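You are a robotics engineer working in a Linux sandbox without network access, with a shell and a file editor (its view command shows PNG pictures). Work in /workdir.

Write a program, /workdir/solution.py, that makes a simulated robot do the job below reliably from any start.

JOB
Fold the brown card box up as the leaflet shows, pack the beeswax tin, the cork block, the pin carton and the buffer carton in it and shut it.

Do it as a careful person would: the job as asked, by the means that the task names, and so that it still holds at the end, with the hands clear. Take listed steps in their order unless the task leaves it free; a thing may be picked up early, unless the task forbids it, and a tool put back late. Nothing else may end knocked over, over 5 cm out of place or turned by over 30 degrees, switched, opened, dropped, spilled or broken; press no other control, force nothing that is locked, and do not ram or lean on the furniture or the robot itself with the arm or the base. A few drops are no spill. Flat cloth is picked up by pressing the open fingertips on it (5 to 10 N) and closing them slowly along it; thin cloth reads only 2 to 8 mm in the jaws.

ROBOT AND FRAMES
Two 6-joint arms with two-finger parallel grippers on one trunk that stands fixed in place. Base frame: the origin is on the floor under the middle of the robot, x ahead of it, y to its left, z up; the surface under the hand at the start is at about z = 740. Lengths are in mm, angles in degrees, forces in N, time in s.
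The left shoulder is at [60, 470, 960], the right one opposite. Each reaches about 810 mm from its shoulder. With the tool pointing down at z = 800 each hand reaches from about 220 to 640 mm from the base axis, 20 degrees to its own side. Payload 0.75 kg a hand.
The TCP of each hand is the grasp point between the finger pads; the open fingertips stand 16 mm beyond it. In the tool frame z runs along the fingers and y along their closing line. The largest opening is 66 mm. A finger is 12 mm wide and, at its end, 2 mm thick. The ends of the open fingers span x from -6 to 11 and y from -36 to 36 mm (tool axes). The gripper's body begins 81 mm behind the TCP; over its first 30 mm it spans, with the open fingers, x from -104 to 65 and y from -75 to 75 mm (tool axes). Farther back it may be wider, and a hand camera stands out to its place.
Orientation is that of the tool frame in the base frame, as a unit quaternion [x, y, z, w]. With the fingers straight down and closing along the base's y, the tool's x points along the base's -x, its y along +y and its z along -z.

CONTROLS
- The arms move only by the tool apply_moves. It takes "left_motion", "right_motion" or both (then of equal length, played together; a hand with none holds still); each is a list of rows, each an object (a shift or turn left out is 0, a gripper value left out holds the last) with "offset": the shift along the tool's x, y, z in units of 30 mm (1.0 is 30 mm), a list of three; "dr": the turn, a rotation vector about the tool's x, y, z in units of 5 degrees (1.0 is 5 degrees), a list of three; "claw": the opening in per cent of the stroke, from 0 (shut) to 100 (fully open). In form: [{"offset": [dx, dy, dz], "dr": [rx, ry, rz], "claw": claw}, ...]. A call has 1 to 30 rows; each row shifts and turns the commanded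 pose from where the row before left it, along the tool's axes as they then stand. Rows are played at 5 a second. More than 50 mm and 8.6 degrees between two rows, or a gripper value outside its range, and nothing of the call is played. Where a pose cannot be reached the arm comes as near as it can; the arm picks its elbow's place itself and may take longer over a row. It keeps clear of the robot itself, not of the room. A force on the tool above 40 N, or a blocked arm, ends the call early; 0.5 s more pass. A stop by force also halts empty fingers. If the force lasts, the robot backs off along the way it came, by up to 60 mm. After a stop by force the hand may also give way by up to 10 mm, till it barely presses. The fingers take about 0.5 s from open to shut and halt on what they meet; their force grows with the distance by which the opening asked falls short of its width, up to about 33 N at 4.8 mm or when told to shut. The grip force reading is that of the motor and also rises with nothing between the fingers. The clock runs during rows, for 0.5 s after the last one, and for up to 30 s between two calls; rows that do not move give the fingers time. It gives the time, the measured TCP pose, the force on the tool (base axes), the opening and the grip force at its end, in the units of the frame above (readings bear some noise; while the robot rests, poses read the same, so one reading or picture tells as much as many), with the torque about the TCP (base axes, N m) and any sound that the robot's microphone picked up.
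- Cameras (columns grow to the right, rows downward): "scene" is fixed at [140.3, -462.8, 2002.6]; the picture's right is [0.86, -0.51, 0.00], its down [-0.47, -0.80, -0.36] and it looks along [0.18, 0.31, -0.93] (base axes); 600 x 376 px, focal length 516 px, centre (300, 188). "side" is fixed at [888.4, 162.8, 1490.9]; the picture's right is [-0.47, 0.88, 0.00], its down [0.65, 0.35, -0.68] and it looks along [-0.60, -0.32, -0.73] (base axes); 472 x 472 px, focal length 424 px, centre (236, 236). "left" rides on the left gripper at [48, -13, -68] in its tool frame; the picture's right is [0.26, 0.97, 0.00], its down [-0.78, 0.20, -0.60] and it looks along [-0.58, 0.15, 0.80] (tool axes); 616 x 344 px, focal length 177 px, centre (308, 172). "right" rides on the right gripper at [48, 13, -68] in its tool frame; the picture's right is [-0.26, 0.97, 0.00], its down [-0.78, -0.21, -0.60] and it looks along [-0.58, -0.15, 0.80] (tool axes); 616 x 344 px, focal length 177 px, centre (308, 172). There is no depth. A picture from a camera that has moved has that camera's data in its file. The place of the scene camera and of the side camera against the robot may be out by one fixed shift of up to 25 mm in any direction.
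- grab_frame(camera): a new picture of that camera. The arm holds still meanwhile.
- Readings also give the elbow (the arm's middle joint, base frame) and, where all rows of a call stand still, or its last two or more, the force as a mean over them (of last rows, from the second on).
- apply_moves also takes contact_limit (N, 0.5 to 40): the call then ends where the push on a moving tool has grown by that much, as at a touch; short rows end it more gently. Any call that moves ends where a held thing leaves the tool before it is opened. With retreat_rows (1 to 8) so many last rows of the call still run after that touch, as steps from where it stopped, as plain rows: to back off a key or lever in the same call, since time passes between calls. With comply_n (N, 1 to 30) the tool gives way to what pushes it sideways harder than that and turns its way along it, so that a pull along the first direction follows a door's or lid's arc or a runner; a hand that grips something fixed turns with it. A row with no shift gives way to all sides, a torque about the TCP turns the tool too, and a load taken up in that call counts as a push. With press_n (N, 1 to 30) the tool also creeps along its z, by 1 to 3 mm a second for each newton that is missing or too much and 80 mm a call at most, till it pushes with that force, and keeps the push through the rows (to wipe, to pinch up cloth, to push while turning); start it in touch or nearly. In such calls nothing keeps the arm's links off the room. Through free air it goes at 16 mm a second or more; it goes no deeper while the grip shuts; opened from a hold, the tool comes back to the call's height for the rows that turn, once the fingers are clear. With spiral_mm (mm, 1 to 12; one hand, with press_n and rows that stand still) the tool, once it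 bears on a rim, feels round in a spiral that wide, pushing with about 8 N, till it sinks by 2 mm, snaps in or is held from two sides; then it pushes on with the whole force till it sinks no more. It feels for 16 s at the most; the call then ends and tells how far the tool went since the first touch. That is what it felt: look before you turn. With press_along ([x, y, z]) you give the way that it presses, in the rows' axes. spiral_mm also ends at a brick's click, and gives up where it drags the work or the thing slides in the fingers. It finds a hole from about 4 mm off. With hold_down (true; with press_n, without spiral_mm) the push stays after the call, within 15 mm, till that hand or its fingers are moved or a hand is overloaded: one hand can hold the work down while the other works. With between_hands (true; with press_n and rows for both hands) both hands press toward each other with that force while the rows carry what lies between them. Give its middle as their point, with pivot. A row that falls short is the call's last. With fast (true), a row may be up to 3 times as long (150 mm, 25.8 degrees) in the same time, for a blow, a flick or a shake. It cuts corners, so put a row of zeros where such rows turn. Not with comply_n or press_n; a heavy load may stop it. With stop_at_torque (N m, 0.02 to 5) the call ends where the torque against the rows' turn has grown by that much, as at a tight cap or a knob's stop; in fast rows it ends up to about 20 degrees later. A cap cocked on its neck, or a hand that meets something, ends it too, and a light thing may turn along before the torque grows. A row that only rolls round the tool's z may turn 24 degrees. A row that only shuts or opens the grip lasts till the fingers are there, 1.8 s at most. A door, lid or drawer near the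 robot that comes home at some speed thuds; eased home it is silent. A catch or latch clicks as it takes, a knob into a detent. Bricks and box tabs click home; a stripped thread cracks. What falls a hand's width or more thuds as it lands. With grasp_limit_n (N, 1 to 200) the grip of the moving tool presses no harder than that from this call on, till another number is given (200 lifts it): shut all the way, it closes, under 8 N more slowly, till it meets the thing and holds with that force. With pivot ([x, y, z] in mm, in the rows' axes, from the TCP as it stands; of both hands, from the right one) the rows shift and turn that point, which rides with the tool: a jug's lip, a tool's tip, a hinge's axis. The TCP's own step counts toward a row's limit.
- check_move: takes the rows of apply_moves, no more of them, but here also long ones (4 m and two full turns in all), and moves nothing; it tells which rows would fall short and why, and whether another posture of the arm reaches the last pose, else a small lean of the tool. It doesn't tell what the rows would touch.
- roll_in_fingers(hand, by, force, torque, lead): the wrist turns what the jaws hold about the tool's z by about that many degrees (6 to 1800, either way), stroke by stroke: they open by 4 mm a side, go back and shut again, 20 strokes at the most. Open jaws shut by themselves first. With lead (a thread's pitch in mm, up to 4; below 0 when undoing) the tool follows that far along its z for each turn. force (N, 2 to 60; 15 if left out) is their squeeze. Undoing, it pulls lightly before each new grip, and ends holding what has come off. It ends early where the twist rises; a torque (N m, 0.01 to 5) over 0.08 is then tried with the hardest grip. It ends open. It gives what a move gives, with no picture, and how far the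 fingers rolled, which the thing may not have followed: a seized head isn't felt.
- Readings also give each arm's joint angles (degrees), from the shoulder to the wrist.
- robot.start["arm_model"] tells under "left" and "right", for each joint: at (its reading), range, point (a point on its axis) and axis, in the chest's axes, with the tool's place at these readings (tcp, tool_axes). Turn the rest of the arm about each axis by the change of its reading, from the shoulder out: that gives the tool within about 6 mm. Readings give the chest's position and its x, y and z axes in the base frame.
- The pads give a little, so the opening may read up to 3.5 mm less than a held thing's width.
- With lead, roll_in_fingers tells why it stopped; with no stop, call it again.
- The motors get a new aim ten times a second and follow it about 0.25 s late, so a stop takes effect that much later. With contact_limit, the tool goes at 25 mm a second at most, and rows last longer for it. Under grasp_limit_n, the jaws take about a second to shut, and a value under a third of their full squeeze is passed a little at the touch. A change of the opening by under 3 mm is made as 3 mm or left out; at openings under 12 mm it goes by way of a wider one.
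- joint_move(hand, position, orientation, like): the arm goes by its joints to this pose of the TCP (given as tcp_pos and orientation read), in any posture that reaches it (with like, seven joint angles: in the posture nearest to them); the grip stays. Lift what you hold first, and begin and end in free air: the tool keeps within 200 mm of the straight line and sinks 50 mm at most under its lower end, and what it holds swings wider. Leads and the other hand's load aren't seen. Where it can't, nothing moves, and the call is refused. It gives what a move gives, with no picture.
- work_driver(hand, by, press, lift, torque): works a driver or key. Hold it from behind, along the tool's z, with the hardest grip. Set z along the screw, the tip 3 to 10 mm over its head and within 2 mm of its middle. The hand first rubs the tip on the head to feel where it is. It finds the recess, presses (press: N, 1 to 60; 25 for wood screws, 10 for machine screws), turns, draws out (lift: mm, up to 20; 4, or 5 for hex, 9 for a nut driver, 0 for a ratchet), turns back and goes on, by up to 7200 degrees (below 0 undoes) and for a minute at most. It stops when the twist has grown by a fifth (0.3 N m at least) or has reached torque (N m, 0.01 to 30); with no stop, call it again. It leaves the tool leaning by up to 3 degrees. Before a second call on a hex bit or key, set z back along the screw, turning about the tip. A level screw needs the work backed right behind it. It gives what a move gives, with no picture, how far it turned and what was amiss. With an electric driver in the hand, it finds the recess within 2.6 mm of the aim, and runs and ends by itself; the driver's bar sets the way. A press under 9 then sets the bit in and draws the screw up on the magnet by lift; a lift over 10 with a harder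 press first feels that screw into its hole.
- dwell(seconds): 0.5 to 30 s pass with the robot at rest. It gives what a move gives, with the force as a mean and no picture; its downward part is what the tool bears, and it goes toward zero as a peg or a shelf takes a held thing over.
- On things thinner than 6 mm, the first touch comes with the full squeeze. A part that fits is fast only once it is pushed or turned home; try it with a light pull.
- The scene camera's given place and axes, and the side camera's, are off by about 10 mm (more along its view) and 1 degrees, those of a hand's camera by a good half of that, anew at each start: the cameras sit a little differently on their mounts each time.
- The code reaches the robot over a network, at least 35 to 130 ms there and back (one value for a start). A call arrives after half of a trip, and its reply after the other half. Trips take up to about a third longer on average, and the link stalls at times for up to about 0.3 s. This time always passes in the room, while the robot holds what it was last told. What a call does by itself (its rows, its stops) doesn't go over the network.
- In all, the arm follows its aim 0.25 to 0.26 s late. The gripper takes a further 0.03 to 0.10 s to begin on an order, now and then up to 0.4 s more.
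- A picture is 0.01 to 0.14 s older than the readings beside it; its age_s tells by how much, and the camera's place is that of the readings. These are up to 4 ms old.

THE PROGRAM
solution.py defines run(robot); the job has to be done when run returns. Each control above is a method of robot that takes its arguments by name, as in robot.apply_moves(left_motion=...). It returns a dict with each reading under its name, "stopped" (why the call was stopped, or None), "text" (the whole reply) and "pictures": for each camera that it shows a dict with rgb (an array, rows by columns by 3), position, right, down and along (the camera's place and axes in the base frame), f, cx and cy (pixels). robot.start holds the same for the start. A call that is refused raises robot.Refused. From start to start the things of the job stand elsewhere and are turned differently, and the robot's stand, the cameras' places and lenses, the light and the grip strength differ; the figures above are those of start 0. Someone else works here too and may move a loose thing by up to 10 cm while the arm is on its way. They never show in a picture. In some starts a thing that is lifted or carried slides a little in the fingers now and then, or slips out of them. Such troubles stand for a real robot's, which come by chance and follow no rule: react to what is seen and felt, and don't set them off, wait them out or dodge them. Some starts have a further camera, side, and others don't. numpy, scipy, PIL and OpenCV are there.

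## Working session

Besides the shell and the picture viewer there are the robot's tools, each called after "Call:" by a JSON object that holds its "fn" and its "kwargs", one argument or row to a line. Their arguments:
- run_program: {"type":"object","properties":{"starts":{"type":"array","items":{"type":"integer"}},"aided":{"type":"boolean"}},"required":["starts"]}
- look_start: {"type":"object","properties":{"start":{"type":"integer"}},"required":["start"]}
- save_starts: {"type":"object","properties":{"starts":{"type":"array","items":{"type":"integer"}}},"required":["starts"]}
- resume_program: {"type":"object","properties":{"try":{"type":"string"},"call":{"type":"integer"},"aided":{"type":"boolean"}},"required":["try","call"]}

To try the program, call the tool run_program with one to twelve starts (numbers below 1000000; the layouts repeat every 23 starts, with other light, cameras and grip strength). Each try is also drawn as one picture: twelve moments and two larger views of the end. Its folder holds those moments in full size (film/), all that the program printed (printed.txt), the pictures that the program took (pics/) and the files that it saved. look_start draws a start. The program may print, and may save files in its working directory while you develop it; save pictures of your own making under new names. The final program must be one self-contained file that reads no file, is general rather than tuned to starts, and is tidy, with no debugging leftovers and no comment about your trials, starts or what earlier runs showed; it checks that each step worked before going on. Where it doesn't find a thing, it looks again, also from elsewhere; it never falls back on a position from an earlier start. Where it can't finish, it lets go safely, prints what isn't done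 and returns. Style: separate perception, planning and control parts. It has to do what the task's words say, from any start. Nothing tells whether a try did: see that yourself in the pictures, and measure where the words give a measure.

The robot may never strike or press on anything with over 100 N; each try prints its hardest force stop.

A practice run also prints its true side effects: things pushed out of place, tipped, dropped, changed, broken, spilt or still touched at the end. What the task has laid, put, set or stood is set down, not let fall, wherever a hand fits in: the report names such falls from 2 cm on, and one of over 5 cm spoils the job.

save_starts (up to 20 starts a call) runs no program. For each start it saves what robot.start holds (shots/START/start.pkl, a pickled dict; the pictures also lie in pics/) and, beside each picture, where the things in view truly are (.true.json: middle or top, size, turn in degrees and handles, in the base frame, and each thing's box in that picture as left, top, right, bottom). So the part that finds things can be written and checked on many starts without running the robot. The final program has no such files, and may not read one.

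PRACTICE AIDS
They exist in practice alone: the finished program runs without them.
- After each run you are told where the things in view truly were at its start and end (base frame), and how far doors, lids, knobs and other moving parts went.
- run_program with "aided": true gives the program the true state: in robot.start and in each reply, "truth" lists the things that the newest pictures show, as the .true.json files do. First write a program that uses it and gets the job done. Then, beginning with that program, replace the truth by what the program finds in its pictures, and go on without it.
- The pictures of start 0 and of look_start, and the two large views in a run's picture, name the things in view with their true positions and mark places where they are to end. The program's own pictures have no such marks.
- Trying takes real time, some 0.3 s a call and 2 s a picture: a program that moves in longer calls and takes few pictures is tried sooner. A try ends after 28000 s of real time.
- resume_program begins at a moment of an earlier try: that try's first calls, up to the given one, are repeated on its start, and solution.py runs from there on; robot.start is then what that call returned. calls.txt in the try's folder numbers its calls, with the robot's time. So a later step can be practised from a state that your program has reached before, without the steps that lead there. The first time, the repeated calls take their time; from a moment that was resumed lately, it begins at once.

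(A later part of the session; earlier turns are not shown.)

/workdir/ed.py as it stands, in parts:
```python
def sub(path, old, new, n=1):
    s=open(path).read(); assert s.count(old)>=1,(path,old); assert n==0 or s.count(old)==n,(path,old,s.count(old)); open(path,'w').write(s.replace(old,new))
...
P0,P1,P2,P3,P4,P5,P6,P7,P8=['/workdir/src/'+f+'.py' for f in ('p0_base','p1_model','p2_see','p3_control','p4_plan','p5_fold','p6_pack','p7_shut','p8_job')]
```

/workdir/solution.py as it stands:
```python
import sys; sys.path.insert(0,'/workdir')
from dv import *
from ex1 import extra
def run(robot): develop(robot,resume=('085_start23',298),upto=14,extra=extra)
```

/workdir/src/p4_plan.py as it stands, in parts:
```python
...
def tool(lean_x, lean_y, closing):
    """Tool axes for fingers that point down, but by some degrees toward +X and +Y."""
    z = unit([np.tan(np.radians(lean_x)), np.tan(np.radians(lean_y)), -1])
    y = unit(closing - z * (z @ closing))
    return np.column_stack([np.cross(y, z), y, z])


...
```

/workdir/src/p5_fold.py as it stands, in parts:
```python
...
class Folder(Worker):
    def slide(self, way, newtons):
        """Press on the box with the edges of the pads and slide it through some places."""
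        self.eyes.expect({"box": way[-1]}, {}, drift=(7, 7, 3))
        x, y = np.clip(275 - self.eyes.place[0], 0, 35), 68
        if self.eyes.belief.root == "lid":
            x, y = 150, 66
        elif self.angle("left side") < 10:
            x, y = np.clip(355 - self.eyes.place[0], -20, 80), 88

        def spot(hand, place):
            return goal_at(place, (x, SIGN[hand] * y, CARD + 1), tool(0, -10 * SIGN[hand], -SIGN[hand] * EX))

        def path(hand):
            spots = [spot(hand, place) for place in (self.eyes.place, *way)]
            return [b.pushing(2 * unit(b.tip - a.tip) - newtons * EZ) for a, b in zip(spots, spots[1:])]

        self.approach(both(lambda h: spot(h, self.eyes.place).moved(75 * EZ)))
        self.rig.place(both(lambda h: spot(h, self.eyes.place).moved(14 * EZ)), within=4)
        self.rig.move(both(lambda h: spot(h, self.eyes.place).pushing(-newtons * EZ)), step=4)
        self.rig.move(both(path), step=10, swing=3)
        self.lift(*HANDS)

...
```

```bash
cd /workdir && cat src/p6_pack.py src/p7_shut.py src/p8_job.py; cat R B L LL S
```

```text
from p5_fold import *

# ----------------------------------------------------------------------------
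# Planning: packing. An item's place is its x, y, heading and the height of its top.
# ----------------------------------------------------------------------------

SLOTS = {"beeswax tin": (3, 62), "cork block": (-10, 1.5), "pin carton": (35, -6), "buffer carton": (-10, -61)}
HOLD = vec(47, 92)          # half the floor that the flap and the wings leave free
HOLD_MIDDLE = vec(6, 0)
GRIP_DEPTH = 12.0           # of the fingertips, under an item's top
GRIP_FORCE = 20
OVER_WALL = 49.0            # an item's height over the floor as it is carried in
TILT = 20                   # of the fingers along an item, which spares reach


def grip(place, lean=0):
    """The open hand round an item."""
    return goal_at(place, (2, 0, place[3] - TABLE - GRIP_DEPTH), tool(TILT, lean, EY), STROKE)


def off_stand(goal):
    """How far the gripper's body stays from the robot's stand."""
    corners = goal.tip + BODY @ goal.rot.T
    return np.maximum(*(corners - STAND_EDGE)[:, [0, 2]].T).min()


class Packer(Worker):

    def __init__(self, rig, eyes):
        super().__init__(rig, eyes)
        self.stowed = {}        # outlines, in the frame of the box, of the items that lie well in it

    def in_box(self, name):
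        """An item's place in the frame of the box."""
        place, box = self.eyes.belief[name], self.eyes.place
        return vec(*(turn(EZ, -box[2])[:2, :2] @ (place[:2] - box[:2])), place[2] - box[2], place[3] - TABLE)

    def note_if_stowed(self, name):
        """Note an item that has been seen lying in the box, out of the lid's way."""
        x, y, heading, top = self.in_box(name)
        outline = ITEMS[name].outline @ turn(EZ, heading)[:2, :2].T + (x, y)
        if top < CARD + ITEM_HEIGHT + 6 and (np.abs(outline - HOLD_MIDDLE) < HOLD + 3).all():
            self.stowed[name] = outline

    def slot(self, name):
        """The free spot on the floor that is nearest to an item's usual one."""
        half = ITEMS[name].outline.max(0)[::-1]

        def cost(spot):
            gaps = [np.maximum(other.min(0) - spot - half, spot - half - other.max(0)).max() for other in self.stowed.values()]
            return sum(max(6.5 - gap, 0) ** 2 for gap in gaps) + 2 * np.linalg.norm(spot - SLOTS[name])
        spots = itertools.product(*(np.arange(m - s, m + s + 0.1, 0.5) for m, s in zip(HOLD_MIDDLE, HOLD - half)))
        return min(map(np.array, spots), key=cost)

    def best_grip(self, name):
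        """The easiest way to take an item, with the fingers tilted away from the shoulder if they can be."""
        arm, place = self.rig[ITEMS[name].hand], self.eyes.belief[name]
        offset = place[:2] - arm.chain.points[0][:2]
        outward = np.degrees(np.arctan2(offset[1], offset[0]))
        heading = outward + (0 if ITEMS[name].round else wrap(place[2] - outward, 180))
        headings = heading + (vec(0, 30, -30, 60, -60) if ITEMS[name].round else vec(0, 180))
        goals = [grip(vec(*place[:2], h, place[3]), lean) for h in headings for lean in (0, 6, -6, 12, -12, 18, -18)]
        return min(goals, key=lambda goal: max(arm.strain(goal), 1.5) + max(12 - off_stand(goal), 0) / 6)

    def pick_up(self, name):
        """Close in on an item till it shows where the hand is aimed, and take it."""
        hand, eyes, rig = ITEMS[name].hand, self.eyes, self.rig
        for _ in range(6):
            eyes.locate(name)
            aim = self.best_grip(name)
            near = aim.moved(-32 * aim.rot[:, 2])
            rig.travel({hand: [near.moved(50 * EZ), near]}, straight=True, within=3)
            if eyes.spot(name, aim.tip[:2], (90, 90)):
                goal = self.best_grip(name)
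                if np.linalg.norm(goal.tip - aim.tip) < 8 and np.linalg.norm(rotvec_of(goal.rot @ aim.rot.T)) < 0.2:
                    break
        else:
            raise Failed(f"the {name} does not stay where it is seen")
        eyes.seen.discard(name)
        rig.move({hand: [goal.moved(-24 * goal.rot[:, 2]), goal]}, step=5, contact_limit=13)
        self.take_hold({hand: goal.opened(0)}, ITEMS[name].width, grasp_limit_n=GRIP_FORCE)

    def pack(self, name):
        item, rig, eyes = ITEMS[name], self.rig, self.eyes
        hand, s = item.hand, SIGN[item.hand]
        eyes.expect()
        self.pick_up(name)
        slot = self.slot(name)

        def place(spot, height):
            x, y, top = self.goal((*spot, CARD + ITEM_HEIGHT + height), np.eye(3)).tip
            return vec(x, y, eyes.place[2] - 90 * s, top)

        def above(spot, height):
            return grip(place(spot, height)).opened(0)

        def carry(path, **options):
            rig.move({hand: path}, carrying=True, **options)
            if rig[hand].gap < item.width - 6:
                raise Failed(f"the {name} has slipped out")

        start, spot, lower = rig[hand].goal, slot, 0
        carry(start.moved((above(slot, OVER_WALL).tip - start.tip) * EZ), step=12)
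        carry(rig[hand].glide(above((slot[0], s * 130), OVER_WALL), above(slot, OVER_WALL), straight=True), step=20)
        rig[hand].learn_sag(again=False)
        carry(above(slot, 28), step=12)
        held = place(slot, 28) + np.insert(rig[hand].tip - rig[hand].goal.tip, 2, 0)
        if eyes.confirm(name, held):
            spot, lower = slot - (eyes.belief[name] - held)[:2] @ turn(EZ, eyes.place[2])[:2, :2], (held - eyes.belief[name])[3]
        rig[hand].learn_sag(again=False)
        carry([above(spot, 24 + lower), above(spot, 4 + lower), above(spot, lower).pushing(-2 * EZ)], step=5)
        if rig[hand].tip[2] > rig[hand].goal.tip[2] + 8:
            raise Failed(f"the {name} does not go down to the floor")
        self.let_go([hand], item.width + 6, 30 * EZ)
        rig.move({hand: [above(spot, 65).opened(item.width + 6), above(spot, 70).opened(STROKE)]}, rest=2)
        if eyes.confirm(name, place(slot, 0)):
            self.note_if_stowed(name)
        self.lift(hand, height=120)
from p6_pack import *

# ----------------------------------------------------------------------------
# Planning: shutting. The lid's slope runs from 0, open and flat, to 180, shut.
# ----------------------------------------------------------------------------

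LID_HINGE = BACK_HINGE + WALL * EZ
AJAR = 153      # the slope at which the flap's edge can pass over the front wall
TUCKS = [(AJAR, -42), (151, -38), (155, -39), (149, -35)]       # slopes, and x that the flap is pushed to


class Shutter(Worker):

    def on_corner(self, slope, out=0):
        """Shut fingers that lean on the crease between the lid and its flap."""
        s, start = SIGN[LEADING], self.angle("back wall")
        corner = BACK_HINGE + s * 48 * EY + WALL * ray(min(slope, 90)) + (LID + 1) * ray(slope)
        rot = turn(EX, -s * 10) @ tool(table(slope, [(50, 30), (65, 36), (80, 48), (100, 54)]), 0, EY)
        out += table(slope, [(40, 16), (70, 0)])        # while the flap's edge leads
        newtons = table(slope, [(start, 0), (start + 12, 1), (78, 4), (120, 4), (150, 2.5)])
        force = newtons * ray(table(slope, [(55, -150), (78, -116), (115, -98), (160, -95)]))
        return self.goal(corner + rot @ vec(-11.3, 0, 20) + out * EX, rot, 0, force)

    def on_lid(self, slope, down=0, back=0):
        """Shut fingers on the middle of the lid, well out of the other hand's way."""
        s = SIGN[HELPING]
        return self.goal(LID_HINGE + s * 12 * EY + 58 * ray(slope) + 2.5 * ray(slope - 90),
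                         turn(EX, -s * 42) @ tool(-20, 0, EY), 0, (-back, 0, -down))

    def before_flap(self, x, z=55, newtons=0):
        """Shut fingers just over the front wall, as a guide for the flap."""
        s = SIGN[LEADING]
        rot = turn(EX, -s * 16) @ tool(14, 0, EY)
        return self.goal(vec(x, s * 6, z) + 5.5 * rot[:, 0], rot, 0, (newtons, 0, 0.4 * newtons))

    def swing_lid(self):
        """Hold the box by a side and draw the lid over it, till the flap hangs before the front wall."""
        rig, s, start = self.rig, SIGN[HELPING], self.angle("back wall")
        side = self.goal((5, s * SIDE_Y, 27), tool(37, 0, EY))
        self.approach({HELPING: side.opened(26).moved(self.along(-24, 0, 80)), LEADING: self.on_corner(start, 12).moved(self.along(-10, 0, 65))})
        self.pinch({HELPING: side}, 26, self.along(-13, 0, 42))
        rig[HELPING].trail = []
        rig.place({LEADING: self.on_corner(start, 12)}, within=6)
        rig.move({LEADING: [self.on_corner(slope) for slope in sweep(start, 116, 5)]}, step=12)
        self.let_go([HELPING], 24, self.along(-28, 0, 36))
        rig.move({HELPING: rig[HELPING].goal.moved(self.along(-22, s * 120, 14))})
        rig.move({LEADING: [self.on_corner(slope) for slope in sweep(116, AJAR - 4, 6)]}, step=8)

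    def take_over(self):
        """Hold the lid ajar by its middle, so that the hand at its edge comes free."""
        rig, s = self.rig, SIGN[HELPING]
        rig.travel({HELPING: self.on_lid(AJAR).moved(self.along(0, s * 130, 50))})
        self.eyes.glance({"back wall": 90, "lid": AJAR - 90}, drift=(7, 4, 3))
        for height in (32, 18, 9, 3):
            rig.place({HELPING: self.on_lid(AJAR).moved(height * EZ)}, within=10)
        rig.move({HELPING: self.on_lid(AJAR, 1.5)})
        hook = rig[LEADING].goal.pushing(0)
        rig.move({LEADING: [hook.moved(20 * EZ), hook.moved(self.along(-50, 0, 32))]}, step=6)
        rig.place({LEADING: self.before_flap(-88, 100)}, within=10)

    def flap_edge(self):
        """The x and z of the flap's free edge."""
        rot, shift = panel_frames({name: self.angle(name) for name in CREASES})["flap"]
        return (rot @ (PANELS["flap"].hinge + FLAP * EX) + shift)[[0, 2]]

    def tuck_flap(self, slope, depth):
        """Bend the flap in over the front wall and lower the lid a little. Tells whether the flap is inside."""
        rig = self.rig
        rig.place({LEADING: [self.before_flap(-88, 70), self.before_flap(-82)]})
        for course in (((-68, 1, slope, 2), (-56, 3, slope, 3), (depth, 5, slope, 3.5)),
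                       ((depth, 5, 161, 4), (depth - 4, 4, 165, 4.5), (-56, 2, 168, 4.5))):
            rig.move({LEADING: [self.before_flap(x, newtons=push) for x, push, _, _ in course],
                      HELPING: [self.on_lid(t, down, 0.6 * push) for _, push, t, down in course]}, step=3, rest=2)
        rig.move({LEADING: self.before_flap(-82, 62), HELPING: self.on_lid(168, 3)}, step=6)
        outcomes = (88, 80, 95), (86, 76, 85), (89, 79, 60)      # inside, on and outside the wall
        self.eyes.glance(*(dict(zip(("back wall", "lid", "flap"), angles)) for angles in outcomes), drift=(5, 3, 2))
        x, z = self.flap_edge()
        return x > -60 and z < 44

    def press_home(self):
        """Press harder and harder till the lid is level."""
        arm = self.rig[HELPING]
        for newtons in (2, 3.5, 5, 6.5, 8, 10, 12, 15):
            self.rig.move({HELPING: self.on_lid(180, newtons)}, step=3, rest=1)
            if arm.tip[2] < arm.goal.tip[2] + 1:
                break
        self.rig.wait(SETTING_TIME)

    def shut(self):
        rig = self.rig
        self.eyes.expect({"back wall": 88, "lid": 93, "flap": 87}, {"back wall": 90, "lid": 75, "flap": 62},
                         {"back wall": 54, "lid": 47, "flap": 58}, drift=(8, 6, 4))
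        self.swing_lid()
        self.take_over()
        for (slope, depth), (then, _) in itertools.pairwise(TUCKS + TUCKS[:1]):
            if self.tuck_flap(slope, depth):
                self.press_home()
                break
            rig.move({LEADING: self.before_flap(-90, 62), HELPING: [self.on_lid(then - 5), self.on_lid(then, 1.5)]}, step=4)
        rig.move({LEADING: self.before_flap(-88, 62).moved(self.along(0, SIGN[LEADING] * 130, 20))})
        rig.move({HELPING: [self.on_lid(180).moved(self.along(0, SIGN[HELPING] * y, z)) for y, z in ((0, 35), (125, 75))]})
from p7_shut import *

# ----------------------------------------------------------------------------
# The job
# ----------------------------------------------------------------------------


@dataclass
class Step:
    name: str
    action: callable
    done: callable = None       # tells from the belief whether it has worked
    x: float = None             # how far from the robot the box has to be for it


class Job:
    def __init__(self, robot):
        self.rig = Rig(robot)
        self.eyes = Lookout(self.rig)
        self.folder, self.packer, self.shutter = (kind(self.rig, self.eyes) for kind in (Folder, Packer, Shutter))
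        self.room, self.site = None, USUAL_SITE

    def get_ready(self):
        self.eyes.first_look()
        self.room = Room(obstacles(self.eyes.scene.view(self.eyes.belief)))
        self.site = self.room.site()

    def bring_to(self, x):
        """Slide the box to its site, at some distance from the robot."""
        site = vec(x, *self.site[1:])
        for slack, newtons in ((1.0, 5), (1.1, 5), (1.3, 7), (1.6, 9), (2.0, 0)):
            if (np.abs(self.eyes.place - site) < slack * vec(8, 12, 4.5)).all():
                return
            if newtons:
                self.perform(partial(self.folder.slide, self.room.way(self.eyes.place, site), newtons))
        raise Failed("the box does not slide to its site")

    def perform(self, action):
        """Do something to the box, get clear of it if that goes wrong, and see what has come of it."""
        try:
            action()
        except Failed as trouble:
            print("Interrupted:", trouble)
            self.folder.get_clear()
            self.eyes.survey(troubled=True)
        else:
            self.eyes.survey()

    def steps(self):
        """The steps in the leaflet's order."""
        eyes, folder, packer, angle = self.eyes, self.folder, self.packer, self.eyes.angle

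        def folded(crease, least):
            return lambda: angle(crease) > least

        def bend():
            return angle("wall top") + angle("inner wall")

        yield Step("find the blank", self.get_ready)
        yield Step("calibrate", eyes.calibrate, x=self.site[0])
        for hand in HANDS:
            yield Step(f"fold the {hand} side up", partial(folder.fold_up, hand, hand + " side", 0, 150),
                       folded(hand + " side", 81), self.site[0])
        for hand in HANDS:
            yield Step(f"fold the {hand} front ear in", partial(folder.fold_ear, hand, "front", 146),
                       folded(hand + " front ear", 68), 341)
        yield Step("fold the front wall up", folder.raise_front_wall, folded("front wall", 35), 338)
        yield Step("bend the wall top", folder.bend_wall_top, lambda: bend() > 35, 354)
        yield Step("roll the inner wall in", folder.roll_inner_wall, lambda: eyes.belief.latched and self.rig.clicks, 354)
        for hand in HANDS:
            yield Step(f"fold the {hand} back ear in", partial(folder.fold_ear, hand, "back", 148),
                       folded(hand + " back ear", 70), 329)
        yield Step("fold the back wall up", folder.raise_back_wall, folded("back wall", 35), 332)
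        for hand in HANDS:
            yield Step(f"fold the {hand} wing in", partial(folder.fold_up, hand, hand + " wing", 174, 155),
                       folded(hand + " wing", 90), 255)
        yield Step("set the box on its base", folder.set_on_base, lambda: eyes.belief.root == "base", 282)
        yield Step("fold the flap", folder.fold_flap, folded("flap", 45), 282)
        for name in ITEMS:
            yield Step(f"pack the {name}", partial(packer.pack, name), lambda: name in packer.stowed,
                       None if packer.stowed else 344)
        yield Step("shut the lid", self.shutter.shut, lambda: angle("back wall") + angle("lid") > 174)

    def attempt(self, step):
        for tries in range(4):
            if step.done() if step.done else tries:
                return
            if tries == 3:
                raise Failed(f"could not {step.name}")
            if step.x:
                self.bring_to(step.x)
            self.perform(step.action) if step.done else step.action()


def run(robot):
    job = Job(robot)
    steps = job.steps()
    for step in steps:
        try:
            job.attempt(step)
        except (Failed, robot.Refused, np.linalg.LinAlgError) as trouble:
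            job.folder.get_clear()
            print(f"Stopped: {trouble}.")
            print("Not done:", "; ".join(left.name for left in (step, *steps)))
            return
        print("Done:", step.name)
    print("The box is folded, packed and shut.")
#!/bin/bash
# R 'args of develop' : write the dev stub
printf "import sys; sys.path.insert(0,'/workdir')\nfrom dv import *\n$2\ndef run(robot): develop(robot,$1)\n" > /workdir/solution.py
#!/bin/bash
# build the self-contained solution.py
cd /workdir && python3 - <<'P'
import glob,re
parts=[open('src/head.txt').read()]
for i,f in enumerate(sorted(glob.glob('src/p[0-8]_*.py'))):
    s=re.sub(r'^from p\d_\w+ import \*\n\n','',open(f).read())
    parts.append(s.rstrip('\n')+'\n'+('\n\n' if i<8 else ''))
open('solution.py','w').write(''.join(parts))
P
python3 -c "import ast;ast.parse(open('/workdir/solution.py').read())" && wc -l /workdir/solution.py
#!/bin/bash
# usage: L [run prefix] [from step] [to step]
d=$(ls -d /workdir/runs/${1:-}* | tail -1); awk -v a=${2:-0} -v b=${3:-99} '/^== [0-9]/{k=$2} k>=a&&k<=b' $d/log.txt | grep -v " pic [a-z]* | *$\|hover:.*| *$"
#!/bin/bash
./L $1 $2 $3 | grep -v "^  gl\|approach:\|hold_down:45" | cut -c1-${4:-170}
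#!/bin/bash
# summary of all starts of a run
for d in /workdir/runs/$1*; do echo "##### $(basename $d)"; grep -h "${2:-^==\|FIT\|REFUSED\|PRINT\|reach}" $d/log.txt | cut -c1-${3:-220}; done
```

```bash
cd /workdir && cat dv.py dry.py ed.py; python3 dry.py 585 "[(340,-108,-3),(340,18,4)]" 4 | cut -c1-200 | head -80
```

```text
"""development harness: logs every call"""
import sys,pickle,os,inspect,glob,traceback,time
sys.path.insert(0,'/workdir/src')
from p8_job import *
np.set_printoptions(precision=1,suppress=True,linewidth=200)
SHORT={'left side':'LS','right side':'RS','left front ear':'LFE','right front ear':'RFE','left back ear':'LBE','right back ear':'RBE','front wall':'FW','wall top':'WT','inner wall':'IW','back wall':'BW','lid':'LID','flap':'FLAP','left wing':'LW','right wing':'RW'}
TN={n:'brown card box '+n.replace(' wing',' lid wing').replace('flap','lid flap') for n in CREASES}
_log=open('log.txt','w')
def log(*a):
    _log.write(' '.join(str(x) for x in a)+'\n'); _log.flush()
def f(v,n=0): return '('+','.join('%.*f'%(n,x) for x in v).replace('-0,','0,')+')'
def trueplace(T):
    b=T.get('brown card box')
    if not b: return None
    if b['tilt']>20 and TN['back wall'] in T:
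        t=T[TN['back wall']]; y=-unit(vec(*t['axis'][:2],0)); x=np.cross(y,EZ); return vec(*(vec(*t['pivot'][:2])-61.5*x[:2]),np.degrees(np.arctan2(x[1],x[0])))
    return vec(*b['centre'][:2],wrap(b['yaw']+90,180))
class Spy:
    def __init__(s,robot,n0=0):
        s.r=robot; s.start=dict(robot.start); s.Refused=robot.Refused; s.n=n0; s.T={}; s.job=None; s.old={}; s.npic=0
        if 'arm_model' not in s.start: s.start['arm_model']=pickle.load(open('/workdir/shots/0/start.pkl','rb'))['arm_model']
        s.upd(s.start)
    def upd(s,r): s.T.update({t['name']:t for t in r.get('truth',[])})
    def state(s):
        new={}; b=s.T.get('brown card box')
        if b: new['box']='%.0f,%.0f,%.0f'%tuple(trueplace(s.T))+('/t%g'%b['tilt'] if b['tilt'] else '')
        for k,v in SHORT.items():
            if TN[k] in s.T: new[v]=round(s.T[TN[k]]['now'])
        for k in ITEMS:
            if k in s.T: t=s.T[k]; new[k.split()[0]]='%g,%g,%g/y%g'%(*t['centre'],t['yaw'])+('/t%g'%t['tilt'] if t['tilt'] else '')
        ch={k:v for k,v in new.items() if (abs(s.old.get(k,0)-v)>1 if isinstance(v,int) else s.old.get(k)!=v)}
        s.old.update(ch); return ' '.join('%s=%s'%kv for kv in ch.items())
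    def __getattr__(s,name):
        fn=getattr(s.r,name)
        def call(**kw):
            fr=[x for x in inspect.stack(0) if re.search('p[4-8]_',x.filename)]; tag='%s:%d'%(fr[0].function[:9],fr[0].lineno) if fr else ''
            try: r=fn(**kw)
            except s.Refused as e: log('REFUSED',tag,str(e)[:150]); raise
            s.n+=1; s.upd(r); o='#%d %s'%(s.n,tag)
            open('text.txt','a').write('#%d %s\n'%(s.n,r['text']))
            if name=='grab_frame': o+=' pic '+kw['camera']
            else:
                pl=s.job.eyes.place; B=turn(EZ,-pl[2]); c=vec(pl[0],pl[1],740)
                for h in HANDS:
                    if h+'_motion' in kw or kw.get('hand')==h:
                        a=copy.copy(s.job.rig[h]); a.read(r)
                        o+=' %s%s e%s P%s%s'%(h[0].upper(),f(B@(a.tip-c),1),f(B@(a.tip-a.goal.tip),1),f(B@a.push),'' if a.gap>64.5 or a.gap<.5 else ' w%.1f'%a.gap)
                o+=' '+' '.join(l for l in r['text'].split('\n') if l and not l.startswith(('left_','right_','left joints','right joints','time','chest','stops so','stopped')))[:200]
            log(o,'|',s.state(),(r['stopped'] or '')[:160])
            return r
        return call
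def develop(robot,resume=None,upto=None,extra=None):
    """resume=(run folder prefix, call number)"""
    spy=Spy(robot,resume[1] if resume else 0); job=Job(spy); spy.job=job; snaps={}; first=0; fits=[]
    if resume:
        first,arms,eyes,rest,T=pickle.loads(pickle.load(open(glob.glob('/workdir/runs/%s*/snap.pkl'%resume[0])[0],'rb'))[resume[1]])
        job.rig.arms=arms; vars(job.eyes).update(eyes); job.packer.stowed=rest.pop('stowed',{}); vars(job).update(rest); spy.T={**T,**spy.T}; job.rig.take(robot.start)
    accept=Lookout.accept; shot=Rig.shot; shots=[]
    def shot2(self,camera):
        x=shot(self,camera); g=x.given; shots.append(dict(n=spy.n,cam=camera,q=x.q,T=dict(spy.T),pic=dict(rgb=g.rgb,position=g.position,right=g.axes[:,0],down=g.axes[:,1],along=g.axes[:,2],f=g.f,cx=g.centre[0]+.5,cy=g.centre[1]+.5))); return x
    def accept2(self,fit):
        accept(self,fit); b=self.belief; tp=trueplace(spy.T)
        log('  '+{'glance':'gl','survey':'FIT'}.get(sys._getframe(1).f_code.co_name,'fit')+' %.0f %.2f %.0f'%(fit.worth,*fit.match.support()),b.root,f(b['box']),'' if tp is None else 'off'+f(b['box']-tp,1),' '.join('%s=%.0f(%+.0f)'%(v,b[k][0],b[k][0]-spy.T.get(TN[k],{}).get('now',0)) for k,v in SHORT.items() if (abs(b[k][0])>4 or abs(spy.T.get(TN[k],{}).get('now',0))>4) and not (b.latched and k in LATCHED) and not set(ITEMS)&set(fit.match.parts)),
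            ' '.join('%s %.2f/%.0f %s'%(k.split()[0],*fit.match.support([k]),f(b[k]-np.r_[spy.T[k]['centre'][:2],b[k][2]-wrap(b[k][2]-spy.T[k]['yaw'],180),spy.T[k]['centre'][2]+9],1)) for k in ITEMS if k in fit.match.parts and k in spy.T))
        fits.append((spy.n,b.shifted()))
    import p8_job; p8_job.print=lambda *a:log('  PRINT',*[str(x)[:150] for x in a])
    Lookout.accept=accept2; Rig.shot=shot2; t0=time.time()
    try:
        for i,step in enumerate(job.steps()):
            if i<first: continue
            snaps[spy.n]=pickle.dumps((i,job.rig.arms,{k:v for k,v in vars(job.eyes).items() if k!='rig'},{k:v for k,v in vars(job).items() if k not in('rig','eyes') and not isinstance(v,Worker)}|{'stowed':job.packer.stowed},spy.T))
            log('==',i,step.name,'@',spy.n,'t=%.0f real=%.0f'%(job.rig.reading['time'],time.time()-t0),f(job.site) if i==1 else '')
            if upto is not None and i>=upto: break
            job.attempt(step)
        else: log('== DONE @',spy.n)
        if extra: extra(job)
    except Failed as e: log('== FAILED',e)
    except Exception: log('== CRASH',traceback.format_exc())
    finally: pickle.dump(snaps,open('snap.pkl','wb')); pickle.dump((shots,fits),open('shots.pkl','wb'))
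"""dry run: reach, joint jumps, clearances"""
import os,sys,pickle,inspect,traceback,collections
sys.path.insert(0,'/workdir/src')
from p8_job import *
import p3_control
from col import grip,pdist
S=pickle.load(open('/workdir/shots/0/start.pkl','rb'))
def stack():
    f=sys._getframe(1); o=[]
    while f: o.append(FI(f.f_code.co_filename,f.f_lineno,f.f_code.co_name)); f=f.f_back
    return o
FI=collections.namedtuple('FI','filename lineno function')
class Fake:
    start=S; Refused=KeyError
    def __getattr__(s,n): return lambda **k:{'stopped':None,'text':''}
G={}
def cloud(g):
    k=int(g.gap//8)
    if k not in G: G[k]=np.vstack([p[::5] for p in grip(min(k*8+4,66)).values()])
    return G[k]@g.rot.T+g.tip
def dry(site,first=1,items=None,verbose=False):
    job=Job(Fake()); rig=job.rig; eyes=job.eyes; res=collections.OrderedDict(); cur={}
    def take(r):
        rig.reading=r
        for a in rig.arms.values(): a.q=a.aim.copy(); a.tip,a.rot=a.goal.tip,a.goal.rot; a.gap=max(a.goal.gap,getattr(job,'fakegap',2))
    rig.take=take
    def note(k,v,f=min):
        fr=[x for x in stack() if re.search('p[4-8]_',x.filename)]
        d=res.setdefault(cur['n'],{})
        if k not in d or f(v,d[k][0])==v: d[k]=(v,fr[0].lineno if len(fr)<3 else '%d<%d'%(fr[0].lineno,fr[1].lineno))
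    add=p3_control.add_rows
    def add2(rows,arms,goals):
        q0={h:arms[h].aim.copy() for h in goals}; n=add(rows,arms,goals)
        C={h:cloud(arms[h].goal if h in arms else rig[h].goal) for h in HANDS}
        d=cKDTree(C['left']).query(C['right'],distance_upper_bound=30)[0].min()
        if d<15: note('hands',round(d))
        free=any(x.function=='travel' for x in stack())
        for h in goals:
            a=arms[h]; j=np.degrees(abs(a.aim-q0[h]).max())
            if j>14: note('jump',round(j),max)
            lim=np.degrees(np.minimum(a.aim-a.chain.limits[:,0],a.chain.limits[:,1]-a.aim))
            if lim.min()<6: note('lim%s%d'%(h[0],lim.argmin()),round(lim.min()))
            if np.degrees(a.aim[2])>0 and 0: pass
            w=np.linalg.norm(a.goal.tip-216*a.goal.rot[:,2]-vec(60,SIGN[h]*470,960)); note('el'+h[0],round(w),max)
            p=C[h]; dx=p[:,0]-180; dz=np.maximum(786-p[:,2],p[:,2]-850); d=np.where((dx<0)&(dz<0),np.maximum(dx,dz),np.hypot(np.maximum(dx,0),np.maximum(dz,0))).min()
            if d<15: note('plat',round(d))
            if not free:
                pb=p[(p-a.goal.tip)@a.goal.rot[:,2]<-80]
                for k,(R,t) in eyes.belief.box.frames().items():
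                    if k in('lid','flap','left wing','right wing') and cur['n'][:2]>='12' and cur['n'][1]!=' ':
                        d=pdist((pb-t)@R,PANELS[k].outline).min()
                        if d<12: note('body:'+k,round(d))
            if free and p[:,2].min()<960:
                for k,(R,t) in eyes.belief.box.frames().items():
                    d=pdist((p-t)@R,PANELS[k].outline).min()
                    if d<10: note('box:'+k,round(d))
        return n
    p3_control.add_rows=add2
    def survey(troubled=False):
        if troubled: raise Failed('troubled')
        eyes.belief=eyes.expecting(eyes.outlook[0][0],eyes.outlook[2]); eyes.expect(); eyes.hover()
    eyes.glance=lambda *a,**k:None; eyes.hand_shots=lambda:[]
    import p4_plan,types; p4_plan.fit_edges=lambda b,*a,**k:types.SimpleNamespace(belief=b,match=types.SimpleNamespace(support=lambda *a:(1,100)))
    eyes.survey=survey; eyes.belief.set('box',site,1); job.site=vec(*site); job.room=Room(np.zeros((1,3))); eyes.park(); 
    if hasattr(sys.modules[__name__],'setup'): setup(job,items)
    try:
        for i,step in enumerate(job.steps()):
            cur['n']='%d %s'%(i,step.name)
            if i==0: eyes.hover()
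            if i<1: continue
            if i<int(os.environ.get('FROM',0)):
                m=rig.move; rig.move=lambda *a,**k:None; g=Arm.glide; Arm.glide=lambda s,*x,**k:list(x); th=job.folder.take_hold; job.folder.take_hold=lambda *a,**k:None
                with suppress(Failed): step.action()
                del rig.move,job.folder.take_hold; Arm.glide=g; eyes.belief=eyes.expecting(eyes.outlook[0][0],eyes.outlook[2]); eyes.expect(); continue
            try:
                if step.x: job.bring_to(step.x); eyes.belief.set('box',(step.x+float(sys.argv[3]),*site[1:]),1)
                step.action(); survey()
            except Failed as e: res.setdefault(cur['n'],{})['FAIL']=(str(e),[x.lineno for x in traceback.extract_tb(e.__traceback__) if re.search('p[5-8]_',x.filename)]); eyes.hover()
    finally: p3_control.add_rows=add
    for n,d in res.items():
        d={k:v for k,v in d.items() if not k.startswith('el') or v[0]>int(sys.argv[1])}
        if d: print('  ',n,' '.join('%s=%s@%s'%(k,*v) for k,v in d.items()))
IT=[dict(zip(ITEMS,v)) for v in ([(581,278,-77),(500,260,-69),(507,-416,18),(539,-493,29)],[(459,142,-103),(301,225,-79),(487,-202,35),(290,-409,-38)])]
def setup(job,items):
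    e=job.eyes; it=IT[int(os.environ.get('IT',0))]
    def spot(name,*a): e.belief.set(name,[*it[name],767],1); e.seen.add(name); job.fakegap=ITEMS[name].width; return True
    def confirm(name,place): e.belief.set(name,place,1); job.fakegap=2 if place[3]<765 else job.fakegap; return True
    e.spot=spot; e.confirm=confirm
if __name__=='__main__':
    _p=Lookout.park
    def park(self):
        for h in HANDS:
            a=self.rig[h]; a.goal=Goal(vec(260,SIGN[h]*680,1000),turn(EZ,SIGN[h]*35)@tool(0,0,EY),66); a.aim=a.joints_for(a.goal,a.chain.rest); a.command=a.tcp_at(a.aim)
    Lookout.park=park
    for site in eval(sys.argv[2]): print(site); dry(site)
def sub(path, old, new, n=1):
    s=open(path).read(); assert s.count(old)>=1,(path,old); assert n==0 or s.count(old)==n,(path,old,s.count(old)); open(path,'w').write(s.replace(old,new))
def between(path,a,b,new):
    s=open(path).read(); i=s.index(a); j=s.index(b,i) if b else len(s); open(path,'w').write(s[:i]+new+s[j:])
P0,P1,P2,P3,P4,P5,P6,P7,P8=['/workdir/src/'+f+'.py' for f in ('p0_base','p1_model','p2_see','p3_control','p4_plan','p5_fold','p6_pack','p7_shut','p8_job')]
(340, -108, -3)
Interrupted: the left hand cannot reach [412. -50. 744.]Traceback (most recent call last):
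  File "/workdir/src/p8_job.py", line 41, in perform
    action()
    ~~~~~~^^
  File "/workdir/src/p5_fold.py", line 119, in slide
    self.rig.move(both(lambda h: spot(h, self.eyes.place).pushing(-newtons * EZ)), step=4)
    ~~~~~~~~~~~~~^^^^^^^^^^^^^^^^^^^^^^^^^^^^^^^^^^^^^^^^^^^^^^^^^^^^^^^^^^^^^^^^^^^^^^^^^
  File "/workdir/src/p3_control.py", line 201, in move
    left, why = self.play(stages, step, swing, rest, options)
                ~~~~~~~~~^^^^^^^^^^^^^^^^^^^^^^^^^^^^^^^^^^^^
  File "/workdir/src/p3_control.py", line 220, in play
    added = add_rows(rows, arms, {h: starts[h].toward(ends[h], k / count) for h in ends})
  File "/workdir/dry.py", line 33, in add2
    q0={h:arms[h].aim.copy() for h in goals}; n=add(rows,arms,goals)
                                                ~~~^^^^^^^^^^^^^^^^^
  File "/workdir/src/p3_control.py", line 254, in add_rows
    ends = {hand: arms[hand].command_for(goal) for hand, goal in goals.items()}
                  ~~~~~~~~~~~~~~~~~~~~~~^^^^^^
  File "/workdir/src/p3_control.py", line 118, in command_for
    q = self.joints_for(goal, self.aim)
  File "/workdir/src/p3_control.py", line 85, in joints_for
    raise Failed(f"the {self.hand} hand cannot reach {np.round(goal.tip)}")
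p0_base.Failed: the left hand cannot reach [412. -50. 744.]

During handling of the above exception, another exception occurred:

Traceback (most recent call last):
  File "/workdir/dry.py", line 76, in dry
    if step.x: job.bring_to(step.x); eyes.belief.set('box',(step.x+float(sys.argv[3]),*site[1:]),1)
               ~~~~~~~~~~~~^^^^^^^^
  File "/workdir/src/p8_job.py", line 35, in bring_to
    self.perform(partial(self.folder.slide, self.room.way(self.eyes.place, site), newtons))
    ~~~~~~~~~~~~^^^^^^^^^^^^^^^^^^^^^^^^^^^^^^^^^^^^^^^^^^^^^^^^^^^^^^^^^^^^^^^^^^^^^^^^^^^
  File "/workdir/src/p8_job.py", line 45, in perform
    self.eyes.survey(troubled=True)
    ~~~~~~~~~~~~~~~~^^^^^^^^^^^^^^^
  File "/workdir/dry.py", line 60, in survey
    if troubled: raise Failed('troubled')
                 ^^^^^^^^^^^^^^^^^^^^^^^^
p0_base.Failed: troubled

During handling of the above exception, another exception occurred:

Traceback (most recent call last):
  File "/workdir/dry.py", line 95, in <module>
    for site in eval(sys.argv[2]): print(site); dry(site)
                                                ~~~^^^^^^
  File "/workdir/dry.py", line 78, in dry
    except Failed as e: res.setdefault(cur['n'],{})['FAIL']=(str(e),[x.lineno for x in traceback.extract_tb(e.__traceback__) if re.search('p[5-8]_',x.filename)]); eyes.hover()
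                                                                                                                                                                   ~~~~~~~~~~^^
  File "/workdir/src/p4_plan.py", line 108, in hover
    self.rig.travel(both(lambda h: goal_at(middle, (0, SIGN[h] * 140, 175),
    ~~~~~~~~~~~~~~~^^^^^^^^^^^^^^^^^^^^^^^^^^^^^^^^^^^^^^^^^^^^^^^^^^^^^^^^
  File "/workdir/src/p3_control.py", line 248, in travel
    self.place({hand: self[hand].glide(*(goal if isinstance(goal, list) else [goal]), straight=straight)
    ~~~~~~~~~~^^^^^^^^^^^^^^^^^^^^^^^^^^^^^^^^^^^^^^^^^^^^^^^^^^^^^^^^^^^^^^^^^^^^^^^^^^^^^^^^^^^^^^^^^^
  File "/workdir/src/p3_control.py", line 237, in place
    self.move(paths, **options)
    ~~~~~~~~~^^^^^^^^^^^^^^^^^^
  File "/workdir/src/p3_control.py", line 201, in move
    left, why = self.play(stages, step, swing, rest, options)
                ~~~~~~~~~^^^^^^^^^^^^^^^^^^^^^^^^^^^^^^^^^^^^
  File "/workdir/src/p3_control.py", line 220, in play
    added = add_rows(rows, arms, {h: starts[h].toward(ends[h], k / count) for h in ends})
  File "/workdir/dry.py", line 33, in add2
    q0={h:arms[h].aim.copy() for h in goals}; n=add(rows,arms,goals)
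                                                ~~~^^^^^^^^^^^^^^^^^
  File "/workdir/src/p3_control.py", line 254, in add_rows
    ends = {hand: arms[hand].command_for(goal) for hand, goal in goals.items()}
                  ~~~~~~~~~~~~~~~~~~~~~~^^^^^^
  File "/workdir/src/p3_control.py", line 118, in command_for
    q = self.joints_for(goal, self.aim)
  File "/workdir/src/p3_control.py", line 85, in joints_for
    raise Failed(f"the {self.hand} hand cannot reach {np.round(goal.tip)}")
p0_base.Failed: the left hand cannot reach [414. -35. 900.]
```

```bash
cd /workdir && python3 - <<'E'
from ed import *
sub(P5,"tool(0, -10 * SIGN[hand], -SIGN[hand] * EX))","tool(0, -20 * SIGN[hand], SIGN[hand] * EX))")
sub(P5,"0, 35), 68","0, 35), 73")
sub(P5,"x, y = 150, 66","x, y = 150, 72")
E
python3 dry.py 585 "[(340,-108,-3),(340,18,4)]" 4 2>&1 | cut -c1-200 | head -80
```

```text
(340, -108, -3)
   3 fold the right side up jump=14@167
   6 fold the front wall up ell=589@65<221 liml1=5@65<221 jump=15@215 plat=10@217
   7 bend the wall top ell=588@33 liml1=4@33 hands=6@259
   8 roll the inner wall in hands=2@65 plat=14@297
   11 fold the back wall up ell=588@217 plat=11@55<52 liml1=3@217
   12 fold the left wing in ell=591@154<165 liml1=6@154<165
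   13 fold the right wing in ell=588@33 liml1=3@160<165
   14 set the box on its base ell=586@33<121
   15 fold the flap jump=20@343
   16 pack the beeswax tin body:left wing=-1@33<121 body:right wing=-1@33<121 body:lid=6@33<121
   17 pack the cork block ell=587@33
   20 shut the lid body:flap=-1@99 hands=12@65<45 body:lid=6@74 body:left wing=2@101 jump=14@59 plat=3@72
(340, 18, 4)
   2 fold the left side up jump=16@167
   4 fold the left front ear in plat=14@187
   6 fold the front wall up plat=8@217
   7 bend the wall top hands=6@259
   8 roll the inner wall in hands=2@65
   11 fold the back wall up plat=11@55<52
   15 fold the flap elr=590@338 plat=12@33
   16 pack the beeswax tin body:left wing=-1@33<121 body:right wing=-1@33<121 body:lid=6@33<121
   20 shut the lid elr=587@37<40 body:flap=-1@99 hands=12@65<45 plat=1@46 body:lid=6@74 body:left wing=2@101
```

```bash
cd /workdir && cat ex1.py | head -40; ./L 085_start24 16 21 | cut -c1-190 | tail -75
```

```text
from dv import *
def extra(job):
    rig,eyes,w=job.rig,job.eyes,job.folder
    def trial(tag,lean,splay,closing,dx,newtons=5,x=150,gap=0):
        log('---',tag)
        def spot(h,d=0): return goal_at(eyes.place,(x+d,SIGN[h]*60,CARD),tool(lean,-splay*SIGN[h],closing(h)),gap)
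        rig.travel(both(lambda h:spot(h).moved(75*EZ)))
        rig.place(both(lambda h:spot(h).moved(14*EZ)),within=4)
        rig.move(both(lambda h:spot(h).pushing(-newtons*EZ)),step=4)
        for k in (1,2):
            rig.move(both(lambda h:spot(h,dx*k/2).pushing(3*np.sign(dx)*EX-newtons*EZ)),step=10)
        w.lift(*HANDS); eyes.expect({'box':eyes.place+[dx,0,0]},{},drift=(7,7,3)); eyes.survey()
    Y=lambda h:EY
    trial('plain',0,18,Y,30)
    trial('back',0,18,Y,-20)
    trial('lean20',20,18,Y,30)
    trial('lean-15',-15,18,Y,20)
    trial('closeX',0,18,lambda h:SIGN[h]*EX,20)
    trial('light',0,18,Y,20,newtons=1)
#334 carry:98 L(-9.5,1.5,54.9) e(0.5,2.0,-3.1) P(3,-5,-0) w35.0  | cork=337,-58,799/y-88/t1 
#335 carry:98 L(-9.3,-0.1,35.6) e(0.7,0.4,-1.4) P(1,0,-2) w35.0  | cork=337,-59,780/y-89/t1 
  fit 43 0.73 92 base (343,-65,1) off(-2.8,0.3,0.4)  cork 0.69/25 (-2.8,-2.0,-0.4,-2.0)
#337 carry:98 L(-11.8,-0.4,7.6) e(-1.6,2.6,-2.0) P(2,-4,-5) w35.0  | cork=334,-59,752/y-89/t1 
#338 let_go:65 L(-9.2,-6.0,42.4) e(1.0,-3.1,2.8) P(0,0,1) w42.2  | box=345,-65,1 beeswax=347,-1,752/y-105 cork=334,-60,752/y-89 
#339 pack:115 L(-8.9,-5.9,80.0) e(1.3,-2.9,1.0) P(-1,2,3)  |  
  fit 63 0.75 131 base (342,-65,1) off(-2.5,0.1,0.3)  cork 0.72/24 (-3.5,-0.5,0.5,-2.6)
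#341 lift:33 L(-9.7,-4.0,120.0) e(-0.2,-1.2,0.0) P(-1,1,2)  |  
  FIT 129 0.71 284 base (343,-65,1) off(-2.4,-0.2,0.3) LBE=89(+1) RBE=90(+1) BW=44(+1) FLAP=61(-1) LW=97(-0) RW=99(-1) 
== 18 pack the pin carton @ 344 t=998 real=721 
#345 locate:224 R(-18.2,-223.5,215.5) e(-0.4,0.9,-4.5) P(-3,-3,1)  |  
  fit 3 0.60 12 base (342,-65,1) off(-2.5,-0.1,0.3)  pin 0.60/12 (-5.7,1.3,2.5,1.1)
#347 pick_up:72 R(87.6,-366.9,45.1) e(-1.8,0.6,-1.1) P(-1,1,-1)  |  
  fit 13 0.69 34 base (342,-65,1) off(-2.6,-0.3,0.3)  pin 0.69/34 (-2.4,-1.2,0.0,-0.1)
#349 pick_up:80 R(100.2,-362.7,14.9) e(-0.1,-0.8,0.0) P(2,0,-2)  |  
#350 take_hold:55 R(102.5,-361.7,15.2) e(2.2,0.1,0.3) P(4,0,-3) w35.0  | pin=453,-425,758/y-134 
#351 carry:98 R(99.4,-361.6,55.3) e(-1.0,0.2,-2.7) P(0,0,2) w35.0  | pin=450,-426,798/y-134/t1 
#352 carry:98 R(33.7,-6.4,54.4) e(-1.3,-2.4,-3.6) P(2,2,-1) w35.0  | pin=379,-72,797/y-89/t1 
#353 carry:98 R(35.3,-3.9,36.3) e(0.3,0.1,-0.7) P(-1,0,-2) w35.0  | pin=380,-70,778/y-89 
#354 confirm:233 pic right | pin=381,-70,778/y-89 
  fit 49 0.60 146 base (343,-66,1) off(-2.4,-1.0,0.2)  pin 0.63/31 (-3.1,0.6,0.0,-0.8)
#355 carry:98 R(34.2,-6.7,9.8) e(-0.7,-1.6,-1.3) P(0,1,-4) w35.0  | pin=380,-73,752/y-89 
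#356 let_go:65 R(34.4,-6.1,38.1) e(-0.5,-1.0,-3.1) P(0,0,4) w42.2  | cork=331,-59,752/y-89 
#357 pack:115 R(34.9,-5.5,78.8) e(-0.0,-0.5,-0.2) P(1,-1,3)  |  
  fit 61 0.63 160 base (343,-66,1) off(-2.2,-0.8,0.5)  pin 0.69/35 (-3.3,-0.3,-0.0,-1.3)
#359 lift:33 R(35.8,-5.4,118.1) e(1.1,-0.0,-1.9) P(-1,0,2)  |  
  FIT 125 0.70 282 base (343,-65,1) off(-2.4,-0.3,0.4) LBE=89(+1) RBE=90(+1) BW=44(+1) FLAP=61(-0) LW=96(-0) RW=99(-0) 
== 19 pack the buffer carton @ 362 t=1031 real=741 
#363 locate:224 R(-17.8,-225.0,222.3) e(0.1,-0.6,2.3) P(-3,-3,0)  |  
  fit 6 0.62 17 base (343,-65,1) off(-2.4,-0.3,0.3)  buffer 0.62/17 (-2.6,-1.2,1.6,0.3)
#365 pick_up:72 R(30.0,-317.4,46.0) e(-0.7,-0.1,0.6) P(0,0,-2)  |  
  fit 13 0.69 34 base (343,-65,1) off(-2.4,-0.4,0.3)  buffer 0.69/34 (-3.2,-1.4,0.2,0.3)
#367 pick_up:80 R(38.9,-311.2,15.5) e(2.7,-2.9,0.2) P(3,1,-2)  |  
#368 take_hold:55 R(40.8,-310.5,15.2) e(4.6,-2.2,-0.0) P(3,1,-2) w34.7  | buffer=392,-375,758/y-122 
#369 carry:98 R(38.0,-308.5,57.2) e(1.8,-0.3,-0.8) P(-1,-1,2) w34.7  | buffer=389,-372,800/y-122 
#370 carry:98 R(-8.4,-59.2,57.1) e(1.6,-0.2,-0.9) P(2,3,-0) w34.7  | buffer=338,-124,800/y-88/t1 
#371 carry:98 R(-8.9,-59.3,36.2) e(1.1,-0.3,-0.8) P(0,0,-1) w34.7  | buffer=337,-124,779/y-88/t1 
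  fit 56 0.51 239 base (341,-66,1) off(-3.8,-1.4,0.1)  buffer 0.64/10 (-1.8,-2.3,0.5,-0.8)
#373 carry:98 R(-11.2,-60.3,9.5) e(-1.1,-0.7,-0.4) P(1,1,-4) w34.7  | buffer=334,-126,752/y-88/t1 
#374 let_go:65 R(-9.5,-59.4,38.5) e(0.6,0.3,-1.5) P(0,0,2) w41.5  | box=344,-66,1 beeswax=346,-2,752/y-106 cork=330,-60,752/y-90 pin=378,-74,752/y-90 buffer=332,-127,752/y-88 
#375 pack:115 R(-11.4,-59.0,77.7) e(-1.3,0.6,-1.3) P(0,0,2)  |  
  fit 80 0.62 232 base (341,-67,0) off(-2.7,-0.6,-0.6)  buffer 0.75/22 (-3.1,-0.6,-0.3,0.2)
#377 lift:33 R(-10.9,-59.3,120.2) e(-1.5,0.3,0.2) P(0,0,2)  |  
  FIT 127 0.71 284 base (341,-66,0) off(-3.0,-0.1,-0.6) LBE=88(+1) RBE=89(+0) BW=43(+0) FLAP=61(-1) LW=96(-0) RW=99(-0) 
== 20 shut the lid @ 380 t=1060 real=759 
#381 approach:37 L(-22.0,107.6,104.8) e(-3.0,1.1,-2.2) P(1,-2,-1) w25.1 R(211.8,-45.0,162.6) e(0.4,1.0,-0.5) P(4,3,0)  |  
  gl 83 0.71 186 base (341,-66,1) off(-3.2,-0.1,-0.4) LBE=89(+1) RBE=89(+0) BW=44(+1) FLAP=62(+1) LW=96(-1) RW=99(-0) 
#384 pinch:50 L(-7.1,104.9,70.5) e(0.5,-1.5,1.5) P(1,-3,-2) w25.1  |  
#385 pinch:51 L(4.2,104.2,28.1) e(-1.2,-2.2,1.1) P(2,-3,-1) w25.1  |  
#386 take_hold:55 L(5.9,102.8,27.7) e(0.5,-3.6,0.7) P(1,0,-1) w2.2  | box=345,-71,1 beeswax=347,-5,752/y-106 cork=331,-63,752/y-90 pin=379,-78,752/y-90 buffer=333,-131,752/y-88 
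#387 swing_lid:43 R(219.0,-45.0,101.4) e(-2.3,1.0,3.3) P(-1,0,-3)  | box=345,-71,0 BW=40 FLAP=68 cork=330,-63,752/y-90 buffer=332,-131,752/y-89 
#388 swing_lid:44 R(36.7,-47.5,149.0) e(2.3,0.0,4.6) P(0,3,-9)  | box=343,-71,0 LID=24 FLAP=65 beeswax=346,-5,752/y-107 cork=328,-63,752/y-91 pin=377,-79,752/y-91 buffer=329,-131,752/y-89 
#389 let_go:65 L(-23.3,105.2,64.3) e(-0.7,-1.2,1.3) P(-2,3,3) w24.2  | cork=329,-63,752/y-91 pin=377,-78,752/y-91 buffer=330,-130,752/y-89 
#390 swing_lid:46 L(-43.8,225.4,80.6) e(0.8,-1.0,3.6) P(0,2,1) w24.2  | box=343,-70,0 RBE=90 BW=90 beeswax=347,-5,752/y-107 
#391 swing_lid:47 R(-15.1,-47.1,95.4) e(-1.9,0.4,-5.3) P(1,-2,-3)  | box=344,-70,0 LID=62 FLAP=61 pin=378,-78,752/y-91 
#392 take_over:52 L(8.7,143.2,124.1) e(-2.2,1.2,0.9) P(3,-2,-0)  | box=344,-71,0 pin=379,-79,752/y-91 buffer=330,-131,752/y-89 
  gl 66 0.67 167 base (341,-72,-0) off(-2.9,-1.0,-0.2) LBE=89(-1) RBE=89(-1) BW=90(-1) LID=64(+1) FLAP=61(-0) LW=95(-1) RW=99(-0) 
#395 take_over:55 L(8.8,12.4,102.9) e(-2.2,0.4,-2.4) P(3,-3,-2)  | pin=378,-79,752/y-91 
#396 take_over:55 L(9.4,11.4,88.5) e(-1.5,-0.6,-2.7) P(1,0,-1)  | beeswax=347,-6,752/y-107 
#397 take_over:55 L(11.2,12.2,81.0) e(0.3,0.2,-1.3) P(-1,1,-1)  |  
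#398 take_over:55 L(10.5,11.9,76.2) e(-0.4,-0.1,-0.0) P(2,-2,-0)  |  
#399 take_over:56 L(10.9,12.2,73.2) e(-0.0,0.2,-0.1) P(0,0,-2)  |  
#400 take_over:58 R(-63.3,-41.9,130.2) e(-0.5,-0.1,-2.7) P(-1,-5,3)  |  
#401 take_over:59 R(-90.6,-3.6,98.1) e(2.7,2.0,-0.6) P(1,4,-0)  | LID=64 pin=379,-79,752/y-91 
#402 tuck_flap:69 R(-88.4,-5.8,54.5) e(-1.0,-0.2,0.7) P(1,1,-1)  |  
#403 tuck_flap:72 L(14.7,15.1,75.1) e(3.7,3.1,1.8) P(0,-1,-6) R(-45.1,-6.0,52.3) e(2.2,-0.4,-1.4) P(5,3,2)  | box=345,-70,1 LID=62 FLAP=109 beeswax=347,-4,752/y-106 cork=330,-62,752/y-90 pin
#404 tuck_flap:72 L(7.0,15.4,54.5) e(1.7,3.4,-4.7) P(-2,1,-4) R(-53.5,-6.3,53.7) e(7.9,-0.7,0.0) P(-2,-3,3)  | box=348,-70,2 LID=81 FLAP=96 beeswax=347,-5,752/y-105 cork=332,-63,752/y-89 pin
#405 tuck_flap:74 L(7.8,15.4,55.5) e(2.5,3.4,-3.7) P(-1,0,-1) R(-87.0,-7.2,58.1) e(0.3,-1.6,-2.6) P(-1,-3,2)  | box=347,-70,2 BW=87 LID=84 FLAP=92 
  gl 46 0.64 121 base (344,-73,2) off(-2.8,-2.8,0.2) LBE=89(-0) RBE=89(-1) BW=87(+0) LID=84(+0) FLAP=96(+4) LW=94(-2) RW=100(+0) 
#408 press_hom:84 L(6.8,12.6,47.4) e(3.3,0.6,0.2) P(1,-1,-5)  | box=348,-72,2 LID=92 FLAP=87 beeswax=348,-6,752/y-105 cork=333,-65,752/y-89 pin=383,-79,752/y-88 buffer=336,-133,752/y-87 
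#409 press_hom:87  | LID=95 FLAP=84 
#410 shut:100 R(-89.8,-134.6,81.5) e(3.5,1.0,0.8) P(-2,-2,1)  |  
#411 shut:101 L(9.0,135.9,123.5) e(5.5,-1.1,1.3) P(-3,2,2)  |  
  FIT 55 0.67 137 base (350,-73,2) off(1.8,-0.7,0.2) LBE=91(+1) RBE=87(-2) BW=95(+8) LID=90(-6) FLAP=87(+3) LW=94(-2) RW=100(+1) 
== DONE @ 414
```

```bash
cd /workdir && ./R "" && cat solution.py
```

```text
import sys; sys.path.insert(0,'/workdir')
from dv import *

def run(robot): develop(robot,)
```

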